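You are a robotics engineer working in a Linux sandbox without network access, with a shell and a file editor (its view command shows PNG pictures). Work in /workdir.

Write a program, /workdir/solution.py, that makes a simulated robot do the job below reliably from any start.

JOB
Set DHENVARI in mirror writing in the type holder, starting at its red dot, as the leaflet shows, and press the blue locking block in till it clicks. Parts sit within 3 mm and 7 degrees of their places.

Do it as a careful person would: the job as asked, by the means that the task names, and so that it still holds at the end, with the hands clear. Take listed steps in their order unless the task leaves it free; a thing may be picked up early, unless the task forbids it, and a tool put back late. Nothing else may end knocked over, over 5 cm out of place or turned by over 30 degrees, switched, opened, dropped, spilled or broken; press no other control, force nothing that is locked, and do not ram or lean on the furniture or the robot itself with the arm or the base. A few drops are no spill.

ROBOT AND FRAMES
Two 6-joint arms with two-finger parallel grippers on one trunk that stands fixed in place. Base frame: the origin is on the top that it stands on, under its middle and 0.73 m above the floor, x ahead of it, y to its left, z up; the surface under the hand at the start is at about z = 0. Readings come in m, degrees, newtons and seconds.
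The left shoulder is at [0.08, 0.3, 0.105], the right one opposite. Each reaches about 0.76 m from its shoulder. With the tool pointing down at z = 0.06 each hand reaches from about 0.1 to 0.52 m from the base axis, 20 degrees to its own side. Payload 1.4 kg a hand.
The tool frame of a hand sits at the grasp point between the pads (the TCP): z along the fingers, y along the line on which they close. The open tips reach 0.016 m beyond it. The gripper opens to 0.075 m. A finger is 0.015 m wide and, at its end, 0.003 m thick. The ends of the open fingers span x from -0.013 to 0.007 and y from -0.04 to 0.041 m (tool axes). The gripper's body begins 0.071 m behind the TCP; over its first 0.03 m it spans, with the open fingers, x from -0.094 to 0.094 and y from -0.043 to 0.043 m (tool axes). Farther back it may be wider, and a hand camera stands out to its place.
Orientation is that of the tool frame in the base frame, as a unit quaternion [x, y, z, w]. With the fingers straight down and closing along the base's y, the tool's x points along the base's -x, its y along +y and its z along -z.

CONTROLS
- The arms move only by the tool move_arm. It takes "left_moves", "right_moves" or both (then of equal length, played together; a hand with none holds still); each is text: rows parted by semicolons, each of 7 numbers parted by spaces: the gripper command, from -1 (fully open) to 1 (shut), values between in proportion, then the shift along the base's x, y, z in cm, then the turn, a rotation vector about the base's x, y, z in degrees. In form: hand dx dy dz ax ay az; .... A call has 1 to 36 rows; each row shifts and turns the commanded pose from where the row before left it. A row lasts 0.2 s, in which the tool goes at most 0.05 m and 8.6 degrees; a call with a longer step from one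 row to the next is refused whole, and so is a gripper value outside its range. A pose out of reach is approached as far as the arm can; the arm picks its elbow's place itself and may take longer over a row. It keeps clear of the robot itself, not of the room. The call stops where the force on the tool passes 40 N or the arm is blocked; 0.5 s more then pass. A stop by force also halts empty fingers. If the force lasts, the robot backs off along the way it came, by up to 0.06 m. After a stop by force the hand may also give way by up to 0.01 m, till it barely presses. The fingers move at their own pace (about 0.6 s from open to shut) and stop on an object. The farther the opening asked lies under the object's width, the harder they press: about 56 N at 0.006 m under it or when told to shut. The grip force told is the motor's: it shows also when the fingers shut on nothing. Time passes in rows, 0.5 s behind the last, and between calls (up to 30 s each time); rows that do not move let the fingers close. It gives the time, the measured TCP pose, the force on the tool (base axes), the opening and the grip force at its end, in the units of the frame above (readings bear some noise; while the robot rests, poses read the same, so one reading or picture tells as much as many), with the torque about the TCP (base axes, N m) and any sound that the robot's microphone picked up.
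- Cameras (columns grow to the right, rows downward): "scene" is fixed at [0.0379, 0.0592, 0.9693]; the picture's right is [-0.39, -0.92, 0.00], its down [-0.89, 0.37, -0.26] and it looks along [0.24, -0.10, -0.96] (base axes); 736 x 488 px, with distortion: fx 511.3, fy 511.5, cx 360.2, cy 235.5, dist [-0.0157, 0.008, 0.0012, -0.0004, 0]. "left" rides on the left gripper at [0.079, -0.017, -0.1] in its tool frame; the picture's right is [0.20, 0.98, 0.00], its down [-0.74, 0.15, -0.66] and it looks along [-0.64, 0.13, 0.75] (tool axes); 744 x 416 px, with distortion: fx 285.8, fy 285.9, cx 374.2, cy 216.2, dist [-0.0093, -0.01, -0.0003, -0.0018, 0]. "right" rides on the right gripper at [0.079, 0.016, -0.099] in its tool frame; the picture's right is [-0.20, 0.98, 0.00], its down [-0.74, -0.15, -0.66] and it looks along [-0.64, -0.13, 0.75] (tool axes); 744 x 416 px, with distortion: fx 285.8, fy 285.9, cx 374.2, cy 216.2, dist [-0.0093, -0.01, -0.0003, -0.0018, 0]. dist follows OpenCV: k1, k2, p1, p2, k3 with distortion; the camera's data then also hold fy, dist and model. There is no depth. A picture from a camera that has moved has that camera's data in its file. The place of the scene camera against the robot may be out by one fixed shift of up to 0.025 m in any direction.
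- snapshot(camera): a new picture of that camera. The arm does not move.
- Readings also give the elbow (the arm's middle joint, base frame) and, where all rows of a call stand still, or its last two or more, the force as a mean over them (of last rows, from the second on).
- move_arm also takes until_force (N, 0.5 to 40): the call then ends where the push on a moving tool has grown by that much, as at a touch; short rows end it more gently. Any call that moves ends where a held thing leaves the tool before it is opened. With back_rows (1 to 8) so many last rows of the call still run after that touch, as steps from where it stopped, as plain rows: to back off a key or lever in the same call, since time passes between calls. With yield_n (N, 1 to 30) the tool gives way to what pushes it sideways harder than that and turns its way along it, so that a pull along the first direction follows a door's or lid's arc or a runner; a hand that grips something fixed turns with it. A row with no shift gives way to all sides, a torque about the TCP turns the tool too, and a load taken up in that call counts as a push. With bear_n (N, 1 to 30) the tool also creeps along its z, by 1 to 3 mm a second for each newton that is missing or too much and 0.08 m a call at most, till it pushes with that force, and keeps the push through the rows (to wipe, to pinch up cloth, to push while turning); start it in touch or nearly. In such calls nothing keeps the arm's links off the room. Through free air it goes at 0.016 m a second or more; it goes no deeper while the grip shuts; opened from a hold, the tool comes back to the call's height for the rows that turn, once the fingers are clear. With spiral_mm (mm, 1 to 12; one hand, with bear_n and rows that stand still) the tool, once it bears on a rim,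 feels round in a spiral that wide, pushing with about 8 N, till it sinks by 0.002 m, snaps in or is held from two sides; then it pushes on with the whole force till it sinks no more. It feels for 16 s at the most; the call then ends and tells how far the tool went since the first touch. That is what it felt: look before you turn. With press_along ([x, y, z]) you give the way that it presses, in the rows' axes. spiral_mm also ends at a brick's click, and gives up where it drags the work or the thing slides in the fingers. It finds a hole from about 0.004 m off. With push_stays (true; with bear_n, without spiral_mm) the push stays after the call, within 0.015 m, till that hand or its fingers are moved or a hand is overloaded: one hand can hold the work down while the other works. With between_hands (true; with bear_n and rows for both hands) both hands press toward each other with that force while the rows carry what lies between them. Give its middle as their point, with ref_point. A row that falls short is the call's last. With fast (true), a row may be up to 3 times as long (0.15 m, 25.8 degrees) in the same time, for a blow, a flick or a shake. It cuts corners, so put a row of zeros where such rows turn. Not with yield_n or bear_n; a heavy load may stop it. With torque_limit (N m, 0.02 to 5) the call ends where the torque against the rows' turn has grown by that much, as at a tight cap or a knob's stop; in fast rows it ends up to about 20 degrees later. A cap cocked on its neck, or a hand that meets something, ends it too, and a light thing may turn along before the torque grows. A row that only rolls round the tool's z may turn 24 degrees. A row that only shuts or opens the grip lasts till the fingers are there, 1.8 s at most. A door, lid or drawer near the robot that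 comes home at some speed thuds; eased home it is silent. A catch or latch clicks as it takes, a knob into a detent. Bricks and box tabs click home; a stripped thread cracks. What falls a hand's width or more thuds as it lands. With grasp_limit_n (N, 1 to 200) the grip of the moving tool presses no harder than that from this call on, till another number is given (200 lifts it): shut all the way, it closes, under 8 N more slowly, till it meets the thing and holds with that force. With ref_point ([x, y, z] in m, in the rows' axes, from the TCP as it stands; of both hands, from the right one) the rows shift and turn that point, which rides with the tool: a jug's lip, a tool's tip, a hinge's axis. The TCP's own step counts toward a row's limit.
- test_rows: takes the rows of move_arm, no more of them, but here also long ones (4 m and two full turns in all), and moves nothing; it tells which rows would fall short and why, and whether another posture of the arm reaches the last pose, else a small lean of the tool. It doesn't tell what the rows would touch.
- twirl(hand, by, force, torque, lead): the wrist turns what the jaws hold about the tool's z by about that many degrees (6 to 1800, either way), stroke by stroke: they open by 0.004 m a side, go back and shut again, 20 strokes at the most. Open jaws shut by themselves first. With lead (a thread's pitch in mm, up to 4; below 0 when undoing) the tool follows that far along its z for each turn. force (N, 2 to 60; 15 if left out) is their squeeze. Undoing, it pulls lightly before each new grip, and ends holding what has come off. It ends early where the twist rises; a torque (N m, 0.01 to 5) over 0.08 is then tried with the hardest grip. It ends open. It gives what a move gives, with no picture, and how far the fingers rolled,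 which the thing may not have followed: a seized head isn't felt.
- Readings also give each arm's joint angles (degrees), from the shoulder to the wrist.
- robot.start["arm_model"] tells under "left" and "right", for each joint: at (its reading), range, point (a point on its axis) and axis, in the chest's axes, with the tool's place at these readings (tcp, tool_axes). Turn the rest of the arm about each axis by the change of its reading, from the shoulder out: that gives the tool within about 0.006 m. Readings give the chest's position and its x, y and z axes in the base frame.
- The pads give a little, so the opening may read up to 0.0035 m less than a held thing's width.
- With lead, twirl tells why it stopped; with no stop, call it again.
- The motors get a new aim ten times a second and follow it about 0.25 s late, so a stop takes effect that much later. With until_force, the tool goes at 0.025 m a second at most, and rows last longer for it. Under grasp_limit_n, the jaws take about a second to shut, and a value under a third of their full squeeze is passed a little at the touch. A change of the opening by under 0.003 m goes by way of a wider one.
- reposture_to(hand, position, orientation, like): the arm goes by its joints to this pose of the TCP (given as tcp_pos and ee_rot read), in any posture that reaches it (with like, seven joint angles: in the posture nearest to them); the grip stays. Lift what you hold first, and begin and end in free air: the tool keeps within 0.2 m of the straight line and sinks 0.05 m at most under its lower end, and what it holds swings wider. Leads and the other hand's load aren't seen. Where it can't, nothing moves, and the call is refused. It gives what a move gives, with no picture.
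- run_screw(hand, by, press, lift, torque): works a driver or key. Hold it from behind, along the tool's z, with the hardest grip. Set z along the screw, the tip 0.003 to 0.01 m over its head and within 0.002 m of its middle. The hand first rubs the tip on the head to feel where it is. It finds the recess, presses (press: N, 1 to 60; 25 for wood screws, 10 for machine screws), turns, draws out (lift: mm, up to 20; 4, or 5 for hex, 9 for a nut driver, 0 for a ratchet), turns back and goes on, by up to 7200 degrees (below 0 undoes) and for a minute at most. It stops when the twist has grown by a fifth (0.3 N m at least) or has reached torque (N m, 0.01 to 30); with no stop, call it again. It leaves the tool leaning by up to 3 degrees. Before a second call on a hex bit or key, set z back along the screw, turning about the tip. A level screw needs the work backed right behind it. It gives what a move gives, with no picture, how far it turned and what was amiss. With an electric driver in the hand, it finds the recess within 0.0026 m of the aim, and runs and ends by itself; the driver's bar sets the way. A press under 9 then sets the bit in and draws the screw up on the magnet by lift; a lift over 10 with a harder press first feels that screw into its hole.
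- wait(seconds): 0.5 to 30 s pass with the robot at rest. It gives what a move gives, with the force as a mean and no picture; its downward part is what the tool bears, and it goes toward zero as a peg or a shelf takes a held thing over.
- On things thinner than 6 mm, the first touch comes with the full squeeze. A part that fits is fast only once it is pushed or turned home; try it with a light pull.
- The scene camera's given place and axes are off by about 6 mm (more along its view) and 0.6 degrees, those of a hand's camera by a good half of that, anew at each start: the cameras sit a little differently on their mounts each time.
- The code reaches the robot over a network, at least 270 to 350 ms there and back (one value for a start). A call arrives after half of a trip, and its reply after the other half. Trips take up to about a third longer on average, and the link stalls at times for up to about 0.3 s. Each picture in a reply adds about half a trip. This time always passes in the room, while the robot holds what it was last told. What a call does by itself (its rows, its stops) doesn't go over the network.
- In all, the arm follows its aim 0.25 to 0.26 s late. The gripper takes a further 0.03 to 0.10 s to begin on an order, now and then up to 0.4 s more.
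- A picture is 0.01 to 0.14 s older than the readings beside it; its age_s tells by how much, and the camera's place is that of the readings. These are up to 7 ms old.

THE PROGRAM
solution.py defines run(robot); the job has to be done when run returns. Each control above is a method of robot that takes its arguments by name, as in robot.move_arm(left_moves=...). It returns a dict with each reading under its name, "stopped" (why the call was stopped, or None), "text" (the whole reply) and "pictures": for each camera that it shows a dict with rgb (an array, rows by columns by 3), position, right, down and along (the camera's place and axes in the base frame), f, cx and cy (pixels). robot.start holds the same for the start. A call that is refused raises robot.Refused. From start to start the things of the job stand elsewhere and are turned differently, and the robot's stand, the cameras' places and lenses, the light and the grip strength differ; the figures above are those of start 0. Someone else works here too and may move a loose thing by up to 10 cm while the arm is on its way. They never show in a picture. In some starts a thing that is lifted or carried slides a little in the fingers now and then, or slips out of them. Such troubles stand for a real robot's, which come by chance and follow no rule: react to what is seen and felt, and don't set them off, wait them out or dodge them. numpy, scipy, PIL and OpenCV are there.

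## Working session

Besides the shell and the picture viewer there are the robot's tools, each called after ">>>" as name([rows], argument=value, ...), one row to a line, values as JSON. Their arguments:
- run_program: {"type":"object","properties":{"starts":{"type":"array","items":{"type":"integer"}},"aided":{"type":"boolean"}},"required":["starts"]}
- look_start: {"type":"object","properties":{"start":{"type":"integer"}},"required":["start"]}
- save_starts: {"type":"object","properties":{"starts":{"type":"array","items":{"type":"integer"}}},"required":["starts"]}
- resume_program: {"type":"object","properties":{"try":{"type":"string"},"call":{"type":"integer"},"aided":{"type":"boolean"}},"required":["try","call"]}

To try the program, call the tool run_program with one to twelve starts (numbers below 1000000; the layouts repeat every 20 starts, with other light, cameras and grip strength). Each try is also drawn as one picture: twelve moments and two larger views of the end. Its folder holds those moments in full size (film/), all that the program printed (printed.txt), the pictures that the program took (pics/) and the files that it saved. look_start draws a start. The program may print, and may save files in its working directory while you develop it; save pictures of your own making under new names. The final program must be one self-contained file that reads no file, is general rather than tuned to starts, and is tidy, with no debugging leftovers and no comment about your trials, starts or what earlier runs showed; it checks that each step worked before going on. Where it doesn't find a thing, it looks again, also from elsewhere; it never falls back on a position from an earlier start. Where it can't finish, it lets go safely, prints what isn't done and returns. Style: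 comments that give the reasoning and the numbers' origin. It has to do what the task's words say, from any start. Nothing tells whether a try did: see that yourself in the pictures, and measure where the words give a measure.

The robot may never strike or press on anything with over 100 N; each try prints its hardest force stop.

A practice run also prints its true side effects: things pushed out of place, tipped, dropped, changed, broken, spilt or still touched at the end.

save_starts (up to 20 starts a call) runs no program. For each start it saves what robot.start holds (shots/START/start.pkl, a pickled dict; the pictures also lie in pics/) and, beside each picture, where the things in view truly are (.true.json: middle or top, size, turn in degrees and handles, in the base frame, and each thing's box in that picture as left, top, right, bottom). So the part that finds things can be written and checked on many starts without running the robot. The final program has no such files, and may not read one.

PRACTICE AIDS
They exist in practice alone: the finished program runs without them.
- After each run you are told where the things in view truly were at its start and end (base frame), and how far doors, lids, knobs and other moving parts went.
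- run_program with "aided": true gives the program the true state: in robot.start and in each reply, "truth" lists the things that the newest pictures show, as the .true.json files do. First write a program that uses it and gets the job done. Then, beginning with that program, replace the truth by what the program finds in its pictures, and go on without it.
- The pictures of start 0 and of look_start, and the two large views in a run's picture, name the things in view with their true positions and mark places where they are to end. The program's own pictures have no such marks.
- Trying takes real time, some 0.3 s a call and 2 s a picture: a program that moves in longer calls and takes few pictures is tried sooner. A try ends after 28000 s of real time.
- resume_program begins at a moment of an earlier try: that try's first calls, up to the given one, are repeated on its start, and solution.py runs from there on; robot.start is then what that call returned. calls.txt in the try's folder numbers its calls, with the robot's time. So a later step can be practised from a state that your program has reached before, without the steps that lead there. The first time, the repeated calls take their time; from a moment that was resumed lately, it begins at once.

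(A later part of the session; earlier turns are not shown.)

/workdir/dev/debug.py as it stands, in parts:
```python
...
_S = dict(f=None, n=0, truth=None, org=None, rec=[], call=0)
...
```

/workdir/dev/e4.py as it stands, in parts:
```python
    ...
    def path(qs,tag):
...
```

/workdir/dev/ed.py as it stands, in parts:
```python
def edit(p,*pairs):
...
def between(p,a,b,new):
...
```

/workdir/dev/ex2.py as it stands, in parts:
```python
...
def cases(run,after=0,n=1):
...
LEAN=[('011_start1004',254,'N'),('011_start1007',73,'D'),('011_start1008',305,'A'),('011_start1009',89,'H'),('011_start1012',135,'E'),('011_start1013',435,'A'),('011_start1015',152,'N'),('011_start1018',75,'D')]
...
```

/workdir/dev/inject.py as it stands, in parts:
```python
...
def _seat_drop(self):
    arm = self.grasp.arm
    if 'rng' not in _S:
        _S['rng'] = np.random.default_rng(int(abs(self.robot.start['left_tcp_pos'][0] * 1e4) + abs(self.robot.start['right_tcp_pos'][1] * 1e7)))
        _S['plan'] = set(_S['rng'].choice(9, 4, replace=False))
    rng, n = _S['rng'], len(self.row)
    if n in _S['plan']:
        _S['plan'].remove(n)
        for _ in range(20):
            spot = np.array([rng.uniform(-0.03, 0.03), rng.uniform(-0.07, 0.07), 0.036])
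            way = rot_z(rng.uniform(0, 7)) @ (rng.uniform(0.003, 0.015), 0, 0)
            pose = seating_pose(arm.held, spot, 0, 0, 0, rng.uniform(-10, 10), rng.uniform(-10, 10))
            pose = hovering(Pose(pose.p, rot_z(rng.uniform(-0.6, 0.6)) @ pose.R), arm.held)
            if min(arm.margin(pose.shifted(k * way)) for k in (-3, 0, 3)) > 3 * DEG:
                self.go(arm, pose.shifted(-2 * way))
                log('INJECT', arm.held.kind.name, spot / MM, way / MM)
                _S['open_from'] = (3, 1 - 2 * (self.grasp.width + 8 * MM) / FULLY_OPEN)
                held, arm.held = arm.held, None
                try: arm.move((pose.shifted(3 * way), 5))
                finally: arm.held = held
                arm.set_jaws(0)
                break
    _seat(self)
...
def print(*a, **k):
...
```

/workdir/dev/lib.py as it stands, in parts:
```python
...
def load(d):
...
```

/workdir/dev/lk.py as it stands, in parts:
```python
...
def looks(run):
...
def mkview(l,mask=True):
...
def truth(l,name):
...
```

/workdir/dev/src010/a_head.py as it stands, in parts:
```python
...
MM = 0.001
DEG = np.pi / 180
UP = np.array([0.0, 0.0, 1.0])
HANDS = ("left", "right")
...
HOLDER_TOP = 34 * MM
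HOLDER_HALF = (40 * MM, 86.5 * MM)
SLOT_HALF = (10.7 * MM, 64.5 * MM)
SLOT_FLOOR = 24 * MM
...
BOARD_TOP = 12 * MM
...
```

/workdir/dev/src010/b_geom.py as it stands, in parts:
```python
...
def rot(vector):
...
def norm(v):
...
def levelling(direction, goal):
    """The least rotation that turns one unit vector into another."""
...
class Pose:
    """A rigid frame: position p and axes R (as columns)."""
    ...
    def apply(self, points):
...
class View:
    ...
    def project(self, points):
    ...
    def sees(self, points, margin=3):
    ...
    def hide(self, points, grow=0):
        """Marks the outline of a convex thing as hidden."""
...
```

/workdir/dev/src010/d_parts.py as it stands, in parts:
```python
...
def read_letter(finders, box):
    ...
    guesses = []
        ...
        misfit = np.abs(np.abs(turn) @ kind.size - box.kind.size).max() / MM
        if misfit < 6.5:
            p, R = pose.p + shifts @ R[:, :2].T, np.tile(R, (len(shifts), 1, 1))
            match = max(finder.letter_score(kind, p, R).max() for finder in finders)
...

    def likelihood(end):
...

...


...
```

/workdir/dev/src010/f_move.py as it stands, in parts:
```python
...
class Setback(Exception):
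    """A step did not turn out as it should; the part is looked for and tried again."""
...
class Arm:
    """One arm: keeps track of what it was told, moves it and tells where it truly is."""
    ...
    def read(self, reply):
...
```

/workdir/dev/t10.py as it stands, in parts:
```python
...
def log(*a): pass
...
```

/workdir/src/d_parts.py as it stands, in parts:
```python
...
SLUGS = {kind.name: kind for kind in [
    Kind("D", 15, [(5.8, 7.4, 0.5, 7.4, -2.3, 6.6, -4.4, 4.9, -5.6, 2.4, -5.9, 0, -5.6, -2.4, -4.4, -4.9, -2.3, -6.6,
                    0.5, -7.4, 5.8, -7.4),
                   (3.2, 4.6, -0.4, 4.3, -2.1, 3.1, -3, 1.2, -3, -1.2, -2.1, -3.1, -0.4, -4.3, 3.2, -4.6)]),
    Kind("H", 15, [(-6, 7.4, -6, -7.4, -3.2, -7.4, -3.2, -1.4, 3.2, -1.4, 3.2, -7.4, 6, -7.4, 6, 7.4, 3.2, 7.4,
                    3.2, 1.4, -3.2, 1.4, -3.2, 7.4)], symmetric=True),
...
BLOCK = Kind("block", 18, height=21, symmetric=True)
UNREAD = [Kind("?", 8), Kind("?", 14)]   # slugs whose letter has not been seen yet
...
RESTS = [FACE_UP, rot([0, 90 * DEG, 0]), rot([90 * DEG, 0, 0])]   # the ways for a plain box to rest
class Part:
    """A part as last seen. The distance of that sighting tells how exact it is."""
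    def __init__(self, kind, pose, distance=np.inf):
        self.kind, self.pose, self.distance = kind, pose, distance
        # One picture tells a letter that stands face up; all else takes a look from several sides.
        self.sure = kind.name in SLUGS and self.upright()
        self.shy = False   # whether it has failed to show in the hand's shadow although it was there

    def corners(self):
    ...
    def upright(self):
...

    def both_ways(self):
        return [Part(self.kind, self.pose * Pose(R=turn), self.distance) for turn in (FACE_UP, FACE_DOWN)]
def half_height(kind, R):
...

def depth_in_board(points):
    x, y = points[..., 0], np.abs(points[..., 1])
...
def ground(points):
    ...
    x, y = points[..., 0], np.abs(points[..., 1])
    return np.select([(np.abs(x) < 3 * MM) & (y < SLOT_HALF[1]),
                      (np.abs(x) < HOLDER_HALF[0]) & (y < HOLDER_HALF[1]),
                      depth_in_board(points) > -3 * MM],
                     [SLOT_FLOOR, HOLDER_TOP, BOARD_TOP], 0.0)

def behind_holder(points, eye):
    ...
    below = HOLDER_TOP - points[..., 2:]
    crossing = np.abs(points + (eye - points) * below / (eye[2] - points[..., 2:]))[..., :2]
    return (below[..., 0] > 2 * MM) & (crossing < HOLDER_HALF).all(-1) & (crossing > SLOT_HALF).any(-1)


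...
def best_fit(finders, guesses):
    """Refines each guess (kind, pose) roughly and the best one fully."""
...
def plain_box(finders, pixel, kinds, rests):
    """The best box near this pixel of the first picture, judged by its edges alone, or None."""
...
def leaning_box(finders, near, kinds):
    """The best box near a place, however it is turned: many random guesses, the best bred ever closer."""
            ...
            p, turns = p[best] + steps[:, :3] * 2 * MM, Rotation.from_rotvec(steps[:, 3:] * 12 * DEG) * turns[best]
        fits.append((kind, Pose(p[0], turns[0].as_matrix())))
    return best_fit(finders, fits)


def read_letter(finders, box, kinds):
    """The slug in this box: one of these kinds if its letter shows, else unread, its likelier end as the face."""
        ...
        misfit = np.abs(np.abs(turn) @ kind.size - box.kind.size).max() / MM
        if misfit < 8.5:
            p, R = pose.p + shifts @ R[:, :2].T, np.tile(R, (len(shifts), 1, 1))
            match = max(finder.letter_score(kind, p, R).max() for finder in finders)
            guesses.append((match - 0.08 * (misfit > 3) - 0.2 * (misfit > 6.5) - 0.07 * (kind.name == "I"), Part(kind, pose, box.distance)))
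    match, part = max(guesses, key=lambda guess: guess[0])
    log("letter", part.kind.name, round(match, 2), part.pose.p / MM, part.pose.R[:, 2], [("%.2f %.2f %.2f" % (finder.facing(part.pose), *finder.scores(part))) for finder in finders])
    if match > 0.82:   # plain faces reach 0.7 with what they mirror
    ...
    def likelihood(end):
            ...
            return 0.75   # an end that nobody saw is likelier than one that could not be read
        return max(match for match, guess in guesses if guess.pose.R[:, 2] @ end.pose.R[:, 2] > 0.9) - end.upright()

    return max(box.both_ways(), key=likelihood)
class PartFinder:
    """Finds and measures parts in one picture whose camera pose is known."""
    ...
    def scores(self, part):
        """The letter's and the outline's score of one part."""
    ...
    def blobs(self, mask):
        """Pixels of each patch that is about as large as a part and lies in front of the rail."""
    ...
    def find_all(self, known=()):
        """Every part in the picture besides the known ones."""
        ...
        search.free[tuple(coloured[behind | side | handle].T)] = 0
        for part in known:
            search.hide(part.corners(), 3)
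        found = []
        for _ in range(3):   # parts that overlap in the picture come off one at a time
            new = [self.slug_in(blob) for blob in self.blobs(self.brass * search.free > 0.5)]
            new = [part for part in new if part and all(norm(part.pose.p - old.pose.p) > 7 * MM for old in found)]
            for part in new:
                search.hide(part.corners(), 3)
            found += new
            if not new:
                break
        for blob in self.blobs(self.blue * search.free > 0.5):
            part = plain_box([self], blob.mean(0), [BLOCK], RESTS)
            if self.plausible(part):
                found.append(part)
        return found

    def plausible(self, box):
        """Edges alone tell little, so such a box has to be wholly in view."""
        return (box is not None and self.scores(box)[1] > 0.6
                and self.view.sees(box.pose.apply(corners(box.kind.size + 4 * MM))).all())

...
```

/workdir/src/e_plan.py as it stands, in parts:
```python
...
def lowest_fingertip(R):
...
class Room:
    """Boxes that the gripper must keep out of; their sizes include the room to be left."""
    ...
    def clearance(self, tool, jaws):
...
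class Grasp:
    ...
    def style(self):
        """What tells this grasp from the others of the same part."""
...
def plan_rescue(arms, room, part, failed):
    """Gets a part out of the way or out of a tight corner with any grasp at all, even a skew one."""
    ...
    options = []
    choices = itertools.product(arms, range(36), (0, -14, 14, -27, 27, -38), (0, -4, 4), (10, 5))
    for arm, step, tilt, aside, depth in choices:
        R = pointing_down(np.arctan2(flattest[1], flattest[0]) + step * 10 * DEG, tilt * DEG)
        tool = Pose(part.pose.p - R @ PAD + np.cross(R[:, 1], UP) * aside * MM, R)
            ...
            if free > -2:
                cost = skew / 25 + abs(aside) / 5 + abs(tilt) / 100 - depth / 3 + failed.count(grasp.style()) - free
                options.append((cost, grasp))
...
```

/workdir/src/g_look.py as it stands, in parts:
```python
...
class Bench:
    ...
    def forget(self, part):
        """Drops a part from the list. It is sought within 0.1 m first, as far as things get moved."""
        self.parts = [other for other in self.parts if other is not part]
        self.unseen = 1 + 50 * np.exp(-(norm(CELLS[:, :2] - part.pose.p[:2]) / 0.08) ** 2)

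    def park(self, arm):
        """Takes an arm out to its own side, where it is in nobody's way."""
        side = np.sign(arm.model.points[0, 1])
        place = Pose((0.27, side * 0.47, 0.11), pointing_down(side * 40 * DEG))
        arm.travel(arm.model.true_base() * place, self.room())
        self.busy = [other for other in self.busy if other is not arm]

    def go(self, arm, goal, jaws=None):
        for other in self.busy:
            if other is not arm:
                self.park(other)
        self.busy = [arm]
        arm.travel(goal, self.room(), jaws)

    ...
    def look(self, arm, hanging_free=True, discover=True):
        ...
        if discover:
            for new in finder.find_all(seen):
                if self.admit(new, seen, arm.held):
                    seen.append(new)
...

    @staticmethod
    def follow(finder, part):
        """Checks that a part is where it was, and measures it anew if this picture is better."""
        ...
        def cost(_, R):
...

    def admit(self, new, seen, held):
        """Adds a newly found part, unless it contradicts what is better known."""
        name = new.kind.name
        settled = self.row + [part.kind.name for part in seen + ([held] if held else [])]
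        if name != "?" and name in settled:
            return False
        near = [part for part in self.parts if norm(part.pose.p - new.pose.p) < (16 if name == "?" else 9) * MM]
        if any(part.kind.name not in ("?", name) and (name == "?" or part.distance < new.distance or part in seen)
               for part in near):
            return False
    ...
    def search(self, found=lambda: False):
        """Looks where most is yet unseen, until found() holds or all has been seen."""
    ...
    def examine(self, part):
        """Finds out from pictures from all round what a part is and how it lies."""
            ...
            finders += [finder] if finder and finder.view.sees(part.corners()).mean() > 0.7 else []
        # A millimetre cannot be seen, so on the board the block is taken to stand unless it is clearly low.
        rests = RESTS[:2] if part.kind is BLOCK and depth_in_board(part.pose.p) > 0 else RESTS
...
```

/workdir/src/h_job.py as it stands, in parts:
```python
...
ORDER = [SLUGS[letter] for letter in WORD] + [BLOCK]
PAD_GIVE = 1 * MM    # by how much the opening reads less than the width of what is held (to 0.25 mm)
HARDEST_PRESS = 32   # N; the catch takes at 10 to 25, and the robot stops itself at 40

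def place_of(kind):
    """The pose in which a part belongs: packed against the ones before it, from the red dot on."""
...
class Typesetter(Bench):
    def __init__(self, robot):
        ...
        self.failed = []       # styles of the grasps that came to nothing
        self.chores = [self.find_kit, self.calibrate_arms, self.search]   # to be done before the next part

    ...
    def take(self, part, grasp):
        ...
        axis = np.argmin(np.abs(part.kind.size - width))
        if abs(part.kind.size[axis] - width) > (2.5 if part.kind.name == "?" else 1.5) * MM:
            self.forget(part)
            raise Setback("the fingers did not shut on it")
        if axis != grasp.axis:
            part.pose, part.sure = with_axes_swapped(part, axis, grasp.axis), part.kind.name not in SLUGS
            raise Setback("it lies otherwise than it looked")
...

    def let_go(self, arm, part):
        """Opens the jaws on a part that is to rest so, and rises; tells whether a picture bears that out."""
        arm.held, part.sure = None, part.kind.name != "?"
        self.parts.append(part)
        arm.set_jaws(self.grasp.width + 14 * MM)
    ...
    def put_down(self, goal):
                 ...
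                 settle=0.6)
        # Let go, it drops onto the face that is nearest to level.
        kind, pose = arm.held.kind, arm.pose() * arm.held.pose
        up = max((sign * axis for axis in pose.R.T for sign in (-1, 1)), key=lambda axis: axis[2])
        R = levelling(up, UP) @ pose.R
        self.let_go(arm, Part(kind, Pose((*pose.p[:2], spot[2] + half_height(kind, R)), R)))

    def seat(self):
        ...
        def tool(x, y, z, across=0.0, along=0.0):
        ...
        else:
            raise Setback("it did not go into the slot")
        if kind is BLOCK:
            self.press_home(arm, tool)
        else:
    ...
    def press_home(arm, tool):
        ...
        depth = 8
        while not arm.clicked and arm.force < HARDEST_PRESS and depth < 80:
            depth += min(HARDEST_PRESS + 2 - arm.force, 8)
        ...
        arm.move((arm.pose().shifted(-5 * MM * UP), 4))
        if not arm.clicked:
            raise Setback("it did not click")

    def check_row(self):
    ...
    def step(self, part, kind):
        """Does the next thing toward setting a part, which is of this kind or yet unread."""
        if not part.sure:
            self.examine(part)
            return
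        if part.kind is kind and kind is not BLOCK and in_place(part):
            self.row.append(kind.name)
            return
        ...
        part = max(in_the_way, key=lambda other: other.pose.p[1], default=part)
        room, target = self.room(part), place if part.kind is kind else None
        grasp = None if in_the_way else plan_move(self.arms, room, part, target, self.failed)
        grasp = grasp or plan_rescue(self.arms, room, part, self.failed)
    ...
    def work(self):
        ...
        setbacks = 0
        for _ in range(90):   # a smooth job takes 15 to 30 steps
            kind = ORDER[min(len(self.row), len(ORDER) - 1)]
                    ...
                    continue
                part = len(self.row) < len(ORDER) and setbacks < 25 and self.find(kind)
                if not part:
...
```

```bash
cd /workdir/dev && python - <<'E'
from ed import *
edit('d_parts.py',
('''        # One picture tells a letter that stands face up; all else takes a look from several sides.
        self.sure = kind.name in SLUGS and self.upright()
''','''        # One picture tells a letter that stands face up on level ground; all else takes several.
        self.sure = kind.name in SLUGS and self.upright() and not over_holder(pose.p)
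'''),
('''    def both_ways(self):''','''    def leaning(self):
        return np.abs(self.pose.R[2]).max() < np.cos(12 * DEG)

    def both_ways(self):'''),
('''def depth_in_board(points):''','''def settled(R):
    """The axes of a box that has dropped onto its face that was nearest to level."""
    return levelling(max([*R.T, *-R.T], key=lambda axis: axis[2]), UP) @ R


def over_holder(points):
    return (np.abs(points[..., :2]) < HOLDER_HALF).all(-1)


def depth_in_board(points):'''),
('''    return np.select([(np.abs(x) < 3 * MM) & (y < SLOT_HALF[1]),
                      (np.abs(x) < HOLDER_HALF[0]) & (y < HOLDER_HALF[1]),
                      depth_in_board(points) > -3 * MM],
                     [SLOT_FLOOR, HOLDER_TOP, BOARD_TOP], 0.0)''','''    return np.select([(np.abs(x) < 3 * MM) & (y < SLOT_HALF[1]), over_holder(points), depth_in_board(points) > -3 * MM],
                     [SLOT_FLOOR, HOLDER_TOP, BOARD_TOP], 0.0)'''),
('''    crossing = np.abs(points + (eye - points) * below / (eye[2] - points[..., 2:]))[..., :2]
    return (below[..., 0] > 2 * MM) & (crossing < HOLDER_HALF).all(-1) & (crossing > SLOT_HALF).any(-1)
''','''    crossing = points + (eye - points) * below / (eye[2] - points[..., 2:])
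    return (below[..., 0] > 2 * MM) & over_holder(crossing) & (np.abs(crossing[..., :2]) > SLOT_HALF).any(-1)
'''),
('''        fits.append((kind, Pose(p[0], turns[0].as_matrix())))
    return best_fit(finders, fits)
''','''        box = Part(kind, Pose(p[0], turns[0].as_matrix()))
        fits.append((kind, box.pose if box.leaning() else Pose(box.pose.p, settled(box.pose.R))))
    return best_fit(finders, fits)
'''),
('''        for part in known:
            search.hide(part.corners(), 3)
        found = []
''','''        found = []
        if all(part.kind is not BLOCK for part in known):
            boxes = [plain_box([self], blob.mean(0), [BLOCK], RESTS) for blob in self.blobs(self.blue * search.free > 0.5)]
            found = [box for box in boxes if self.plausible(box)]
        for part in known:
            search.hide(part.corners(), 3)
'''),
('''        for blob in self.blobs(self.blue * search.free > 0.5):
            part = plain_box([self], blob.mean(0), [BLOCK], RESTS)
            if self.plausible(part):
                found.append(part)
        return found
''','''        return found
'''),
('''        """Edges alone tell little, so such a box has to be wholly in view."""
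        return (box is not None and self.scores(box)[1] > 0.6
''','''        """Edges alone tell little, so such a box has to be wholly in view. In the slot it may lean, and fit worse."""
        return (box is not None and self.scores(box)[1] > (0.4 if over_holder(box.pose.p) else 0.6)
'''))
edit('g_look.py',
('''            for new in finder.find_all(seen):
''','''            for new in finder.find_all(self.beyond_doubt(seen)):
'''),
('''    def admit(self, new, seen, held):
        """Adds a newly found part, unless it contradicts what is better known."""
        name = new.kind.name
        settled = self.row + [part.kind.name for part in seen + ([held] if held else [])]
        if name != "?" and name in settled:
            return False
        near = [part for part in self.parts if norm(part.pose.p - new.pose.p) < (16 if name == "?" else 9) * MM]
        if any(part.kind.name not in ("?", name) and (name == "?" or part.distance < new.distance or part in seen)
''','''    def beyond_doubt(self, seen):
        return [part for part in self.parts if part in seen or part.kind.name in self.row]

    def admit(self, new, seen, held):
        """Adds a newly found part, unless it contradicts what is better known."""
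        name, seen = new.kind.name, self.beyond_doubt(seen)
        if name != "?" and any(part and part.kind is new.kind for part in seen + [held]):
            return False
        near = [part for part in self.parts
                if norm(part.pose.p - new.pose.p) < (16 if name == "?" and part not in seen else 9) * MM]
        if any(part.kind.name not in ("?", name) and (name == "?" or part.distance < new.distance or part in seen)
'''))
between('g_look.py','''        # A millimetre cannot be seen''',None,'''        self.parts = [other for other in self.parts if other is not part]
        box = finders and likeliest_box(finders, part)
        log("examined", part.kind.name, part.pose.p / MM, box and (box.kind.size / MM, box.pose.p / MM, box.pose.R[2], [round(float(finder.scores(box)[1]), 2) for finder in finders]))
        if not box:
            self.forget(part)
            raise Setback("what was taken for a part does not show from other sides")
        if part.kind is BLOCK:
            # Its two ends look alike; if it toppled off the board, its top points away from it.
            box = min(box.both_ways(), key=lambda end: depth_in_board(end.pose.apply(5 * MM * UP)) - end.pose.R[2, 2])
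        else:
            # Letters that are known to be elsewhere are left out: from the side an A is much like a V.
            box = read_letter(finders, box, [kind for kind in SLUGS.values() if not self.part(kind.name)])
        log("read", box.kind.name, box.pose.R[:, 2], box.pose.R[2])
        box.sure = True
        self.admit(box, [], None)
''')
edit('d_parts.py',
('''def read_letter(''','''def likeliest_box(finders, part):
    """The box that these pictures from several sides show about where a part was seen, or None."""
    def quality(box):
        return np.median([finder.scores(box)[1] for finder in finders]) if box else 0

    kinds = [BLOCK] if part.kind is BLOCK else UNREAD
    # A millimetre cannot be seen, so on the board the block is taken to stand unless it is clearly low.
    rests = RESTS[:2] if part.kind is BLOCK and depth_in_board(part.pose.p) > 0 else RESTS
    level = plain_box(finders, finders[0].view.project(part.pose.p), kinds, rests)
    free = leaning_box(finders, part.pose.p, kinds)
    # A part scores 0.5 to 0.8 and a reflection up to 0.35. More freedom gains up to 0.17 by itself.
    if quality(free) > max(0.48, quality(level) + (0.05 if free.leaning() else 0.2)):
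        return free
    return level if quality(level) > 0.42 else None


def read_letter('''),
('''    match, part = max(guesses, key=lambda guess: guess[0])
    log(''','''    if not guesses:
        return box
    match, part = max(guesses, key=lambda guess: guess[0])
    log('''),
('''        return max(match for match, guess in guesses if guess.pose.R[:, 2] @ end.pose.R[:, 2] > 0.9) - end.upright()
''','''        matches = [match for match, guess in guesses if guess.pose.R[:, 2] @ end.pose.R[:, 2] > 0.9]
        return max(matches, default=0) - end.upright()
'''),
('''        if misfit < 8.5:
''','''        if misfit < 6.5:
'''),
(' - 0.2 * (misfit > 6.5)',''))
edit('h_job.py',
('''HARDEST_PRESS = 32   # N; the catch takes at 10 to 25, and the robot stops itself at 40''','''HARDEST_PRESS = 25   # N; the catch takes at under 15, and the robot stops itself at 40'''),
('''        self.chores = [self.find_kit''','''        self.misfits = []      # for each time that the block did not fit, the turn that would explain it
        self.chores = [self.find_kit'''),
('''        if abs(part.kind.size[axis] - width) > (2.5 if part.kind.name == "?" else 1.5) * MM:''',
'''        if abs(part.kind.size[axis] - width) > (4 if part.leaning() else 2.5 if part.kind.name == "?" else 1.5) * MM:'''),
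('''        if axis != grasp.axis:
''','''        if axis != grasp.axis and not part.leaning():
'''),
('''    def let_go(self, arm, part):''','''    def let_go(self, arm, part, sure=True):'''),
('''        arm.held, part.sure = None, part.kind.name != "?"
''','''        arm.held, part.sure = None, sure and part.kind.name != "?"
'''),
('''        # Let go, it drops onto the face that is nearest to level.
        kind, pose = arm.held.kind, arm.pose() * arm.held.pose
        up = max((sign * axis for axis in pose.R.T for sign in (-1, 1)), key=lambda axis: axis[2])
        R = levelling(up, UP) @ pose.R
        self.let_go(arm, Part(kind, Pose((*pose.p[:2], spot[2] + half_height(kind, R)), R)))
''','''        held = Part(arm.held.kind, arm.pose() * arm.held.pose)
        R = settled(held.pose.R)
        rest = Pose((*held.pose.p[:2], spot[2] + half_height(held.kind, R)), R)
        self.let_go(arm, Part(held.kind, rest), sure=not held.leaning())
'''),
('''        else:
            raise Setback("it did not go into the slot")
''','''        else:
            self.doubt_block(arm.held, 90)
            raise Setback("it did not go into the slot")
'''),
('''    @staticmethod
    def press_home(arm, tool):''','''    def doubt_block(self, held, turn):
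        """The block looks alike from all sides but fits one way up, so failing twice, it is taken to lie turned."""
        if held.kind is BLOCK:
            self.misfits.append(turn)
            if self.misfits.count(turn) % 2 == 0:
                held.pose *= Pose(R=rot([0, turn * DEG, 0]))

    def press_home(self, arm, tool):'''),
('''arm.force < HARDEST_PRESS and depth < 80:''','''arm.force < HARDEST_PRESS and depth < 60:'''),
('''        if not arm.clicked:
            raise Setback("it did not click")''','''        if not arm.clicked:
            self.doubt_block(arm.held, 180)
            raise Setback("it did not click")'''),
('''        if not part.sure:
            self.examine(part)
            return
        if part.kind is kind''','''        if part.kind is kind'''),
('''        room, target = self.room(part), place if part.kind is kind else None
        grasp = None if in_the_way else plan_move''','''        if not part.sure:
            self.examine(part)
            return
        room, target = self.room(part), place if part.kind is kind else None
        grasp = None if in_the_way or part.leaning() else plan_move'''),
('for _ in range(90):','for _ in range(160):'),('setbacks < 25','setbacks < 40'))
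E
cd .. && python dev/build.py dev && cat > dev/t26.py <<'E'
import sys,time;sys.path.insert(0,'/workdir/dev')
from ex2 import *
src=open('/workdir/dev/t10.py').read()
print(src[:1500])
E
python dev/t26.py
```

```text
1990 lines
from lib import *
import json
def log(*a): pass
class R0:
    def __init__(s,st): s.start=st
def truth_parts(i):
    T={}
    for c in('scene','left','right'):
        for t in json.load(open(f'/workdir/shots/{i}/pics/000_{c}.true.json'))['things']: T[t['name']]=t
    b=T['type kit board']['centre'];org=np.array([b[0]-.04,b[1],0]);P={}
    for n,t in T.items():
        if 'slug' in n or 'block' in n:
            k=BLOCK if 'block' in n else SLUGS[n[7].upper()];h=t['foot_top_z'][1]-t['foot_top_z'][0];c=np.array(t['centre'])-org
            if not t['tilt']: R=rot_z(t['yaw']*DEG)
            elif abs(h-.02)<.0011: R=rot_z(t['yaw']*DEG)@rot([np.pi/2,0,0])
            else: R=rot_z(t['yaw']*DEG+np.pi/2)@rot([np.pi/2,0,0])@rot_z(np.pi/2)
            if t['tilt'] and R[0,2]>0: R=rot_z(np.pi)@R
            c[2]=ground(c)+half_height(k,R);P[k.name]=Part(k,Pose(c,R))
    return org,P
if __name__=='__main__':
  for i in map(int,sys.argv[1:]):
    st=pickle.load(open(f'shots/{i}/start.pkl','rb'));org,P=truth_parts(i)
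    arms=[Arm(R0(st),h) for h in HANDS]
    for a in arms: a.model.base=Pose(-org)
    out=[];t0=time.time();n=0
    def way(arm,a,b,room):
        try: s,e=arm.joints(a) if a else arm.home,arm.joints(b)
        except NoWay: return '!R'
        if arm.freest_way(s,e,room): return ''
        return '!h' if arm.freest_way(s,arm.home,room) and arm.freest_way(arm.home,e,room) else '!W'
    for k in ORDER:
        name=k.name;place=place_of(k).p
        if name not in P: contin
```

```bash
cd /workdir && cat > dev/t26.py <<'E'
import sys,time;sys.path.insert(0,'/workdir/dev')
from ex2 import *
class R0:
    def __init__(s,st): s.start=st
def rowparts(n): return [Part(k,place_of(k)) for k in ORDER[:n]]
for run,after,name in LEAN+[('011_start1005',413,'block')]:
    L=looks(run);n=[k.name for k in ORDER].index(name);row=rowparts(n)
    ls=[l for l in L if l['call']>after+2 and truth(l,name) and norm(np.array(truth(l,name)['centre'])-l['org']-l['p'])<0.22][:14]
    t=truth(ls[0],name);ce=np.array(t['centre'])-ls[0]['org'];out=[]
    for l in ls:
        f=PartFinder(mkview(l))
        if not f.view.sees(ce+corners(np.ones(3)*.026)).all(): continue
        found=[p for p in f.find_all(row) if norm(p.pose.p-ce)<0.03]
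        out.append('+'.join('%s%.0f'%(p.kind.name[0],norm(p.pose.p-ce)/MM) for p in found) or '-')
    cs=cases(run,after);F=[PartFinder(mkview(l)) for l in (cs[0][3] if cs else ls[:8:2])]
    b=likeliest_box(F,Part(BLOCK if name=='block' else UNREAD[1],Pose(ce+(.003,.002,-.004))))
    if name!='block': b=read_letter(F,b,SLUGS.values())
    st=pickle.load(open(f'runs/{run}/rec.pkl','rb'))[0];arms=[Arm(R0(st),h) for h in HANDS]
    for a in arms: a.model.base=Pose(-ls[0]['org'])
    room=Room(Pose(-ls[0]['org']),row);failed=[];t0=time.time();gs=[]
    for _ in range(2):
        g=plan_rescue(arms,room,b,failed)
        if g: failed.append(g.style());gs.append('%s ax%d skew%.0f tilt%.0f close%s tips%.0f free%.1f'%(g.arm.hand[0],g.axis,np.degrees(np.arccos(abs(g.held.pose.R[1,g.axis]))),g.tilt/DEG,g.tool.R[:2,1].round(1),(g.tool.p[2]+lowest_fingertip(g.tool.R))/MM,room.clearance(g.tool,g.jaws)/MM))
    print(run[-4:],name,'found',' '.join(out),'|',b.kind.name,b.leaning(),(b.pose.p-ce).round(3)/MM,gs,'%.0fs'%(time.time()-t0),flush=True)
E
export OMP_NUM_THREADS=1 OPENBLAS_NUM_THREADS=1; timeout 570 python dev/t26.py
```

```text
1004 N found ?3 ?5 ?4 ?8 ?2 ?2 E22 ?13 ?9 ?5 | N True [-1. -1.  0.] ['l ax2 skew35 tilt0 close[ 1. -0.] tips40 free4.2', 'l ax2 skew36 tilt0 close[1.  0.2] tips40 free3.3'] 8s
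1007 D found ?1 ?1 ?8 ?2 ?1 ?8 ?14+?8 ?6 ?10 | D True [ 0. -1. -0.] ['l ax0 skew15 tilt0 close[0.5 0.8] tips46 free10.5', 'l ax0 skew18 tilt0 close[0.7 0.7] tips46 free10.5'] 7s
1008 A found ?5 A15 - ?2 ?3 V8+?4 A15 - ?3 A15 A15+?6 ?23 | A True [ 1.  0. -0.] ['l ax1 skew44 tilt0 close[-1.   0.1] tips46 free5.9', 'l ax1 skew44 tilt0 close[ 1.  -0.1] tips46 free5.6'] 8s
1009 H found ?8 ?6 ?8 ?5 ?3 ?2 ?5 ?3 ?2 ?12 | H True [-0.  1.  0.] ['l ax0 skew3 tilt0 close[-0.1  1. ] tips45 free9.8', 'r ax0 skew3 tilt0 close[-0.1  1. ] tips45 free9.8'] 8s
1012 E found ?10 ?6+?6 ?6 ?2 ?3 ?2 ?3 ?6 ?1 ?4 ?2 ?3 | ? True [-0. -0.  1.] ['l ax1 skew22 tilt0 close[0.6 0.8] tips43 free7.1', 'l ax1 skew24 tilt0 close[0.7 0.7] tips43 free7.1'] 8s
1013 A found - ?6 ?11 ?6 A17 ?3 ?6 ?3 ?3 ?9 ?8 | A True [-0.  0. -1.] ['l ax0 skew1 tilt0 close[0.1 1. ] tips43 free8.9', 'r ax0 skew1 tilt0 close[0.1 1. ] tips43 free8.9'] 10s
1015 N found E20 ?12 ?21 ?3 ?10 ?6 ?5 ?4 ?12 ?23 ?11 ?5 | ? True [-0.  1.  1.] ['r ax1 skew40 tilt0 close[-1.  0.] tips39 free3.7', 'r ax1 skew40 tilt0 close[-1.   0.2] tips39 free3.7'] 9s
1018 D found ?7 ?3 ?4 ?1 ?4 ?3 ?4 ?1 ?3 ?7 ?6 ?3 ?7 | ? True [0. 0. 1.] ['l ax2 skew0 tilt0 close[0. 1.] tips37 free3.0', 'r ax2 skew0 tilt0 close[0. 1.] tips37 free3.0'] 9sTraceback (most recent call last):
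  File "/workdir/dev/t26.py", line 22, in <module>
    g=plan_rescue(arms,room,b,failed)
  File "/workdir/src/e_plan.py", line 244, in plan_rescue
    points = part.corners()
             ^^^^^^^^^^^^
AttributeError: 'NoneType' object has no attribute 'corners'
```

```bash
cd /workdir/dev && python - <<'E'
from ed import *
edit('e_plan.py',
('''    choices = itertools.product(arms, range(36), (0, -14, 14, -27, 27, -38), (0, -4, 4), (10, 5))
    for arm, step, tilt, aside, depth in choices:
''','''    depths = {17: 0, 10: 0.8, 5: 2.5}   # how many mm the tips reach below the part's top, and the cost
    for arm, step, tilt, aside, depth in itertools.product(arms, range(36), (0, -14, 14, -27, 27, -38), (0, -4, 4), depths):
'''),('abs(tilt) / 100 - depth / 3 +','abs(tilt) / 100 + depths[depth] +'))
s=open('inject.py').read()
s=s.replace("set(_S['rng'].choice(9, 4, replace=False))","set(_S['rng'].choice(8, 3, replace=False)) | {8}").replace("rng.uniform(-0.03, 0.03), rng.uniform(-0.07, 0.07)","rng.uniform(-0.015, 0.015), rng.uniform(-0.065, 0.065)").replace("rng.uniform(0.003, 0.015)","rng.uniform(0.002, 0.01)")
open('inject.py','w').write(s)
E
cd .. && export OMP_NUM_THREADS=1 OPENBLAS_NUM_THREADS=1; python dev/build.py dev dev/inject.py; sed -i "s/LEAN+\[('011_start1005',413,'block')\]/LEAN/" dev/t26.py; (timeout 500 python dev/t26.py | cut -d'|' -f2 > /tmp/a.txt & python dev/t10.py 4 12; wait); cat /tmp/a.txt
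```

```text
2032 lines
4 11 D:l14L H:l0 E:*l-38n,r-14L N:l0 V:r0,l0 A:l0 R:r-14L I:l0 b:r-27 10s
12 11 D:l-14,l0L H:*l-38,l0 E:l0 N:l0 V:r-14L A:l0 R:l14L I:l0 b:r-27 11s
 N True [-1. -1.  0.] ['l ax2 skew35 tilt0 close[ 1. -0.] tips40 free4.2', 'l ax2 skew36 tilt0 close[1.  0.2] tips40 free3.3'] 15s
 D True [ 0. -1. -0.] ['l ax0 skew15 tilt0 close[0.5 0.8] tips39 free3.5', 'l ax0 skew18 tilt0 close[0.7 0.7] tips39 free3.5'] 13s
 A True [ 1.  0. -0.] ['l ax1 skew44 tilt0 close[-1.   0.1] tips39 free3.2', 'l ax1 skew44 tilt0 close[ 1.  -0.1] tips39 free3.2'] 13s
 H True [-0.  1.  0.] ['l ax0 skew3 tilt0 close[-0.1  1. ] tips38 free3.9', 'r ax0 skew3 tilt0 close[-0.1  1. ] tips38 free3.9'] 14s
 ? True [-0. -0.  1.] ['l ax1 skew22 tilt0 close[0.6 0.8] tips43 free7.1', 'l ax1 skew24 tilt0 close[0.7 0.7] tips43 free7.1'] 10s
 A True [-0.  0. -1.] ['l ax0 skew1 tilt0 close[0.1 1. ] tips36 free4.0', 'r ax0 skew1 tilt0 close[0.1 1. ] tips36 free4.0'] 15s
 ? True [-0.  1.  1.] ['r ax1 skew40 tilt0 close[-1.  0.] tips39 free3.7', 'r ax1 skew40 tilt0 close[-1.   0.2] tips39 free3.7'] 13s
 ? True [0. 0. 1.] ['l ax2 skew0 tilt0 close[0. 1.] tips37 free3.0', 'r ax2 skew0 tilt0 close[0. 1.] tips37 free3.0'] 12s
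```

```bash
cd /workdir/dev && python - <<'E'
from ed import *
edit('e_plan.py',
('''    depths = {17: 0, 10: 0.8, 5: 2.5}   # how many mm the tips reach below the part's top, and the cost
''','''    # How many mm the tips reach below the part's top, and at what cost. A leaning part is pointed at the top.
    depths = {17: 0, 13: 0.6, 9: 1.5} if part.leaning() else {10: 0, 5: 1.7}
'''))
E
cd .. && export OMP_NUM_THREADS=1 OPENBLAS_NUM_THREADS=1; python dev/build.py dev dev/inject.py; python dev/t10.py 4 12
```

```text
2033 lines
4 11 D:l14L H:l0 E:*l-27n,r-14L N:l0 V:r0,l0 A:l0 R:r-14L I:l0 b:r-27 7s
12 11 D:l-14,l0L H:*l-27,l0 E:l0 N:l0 V:r-14L A:l0 R:l14L I:l0 b:r-27 7s
```

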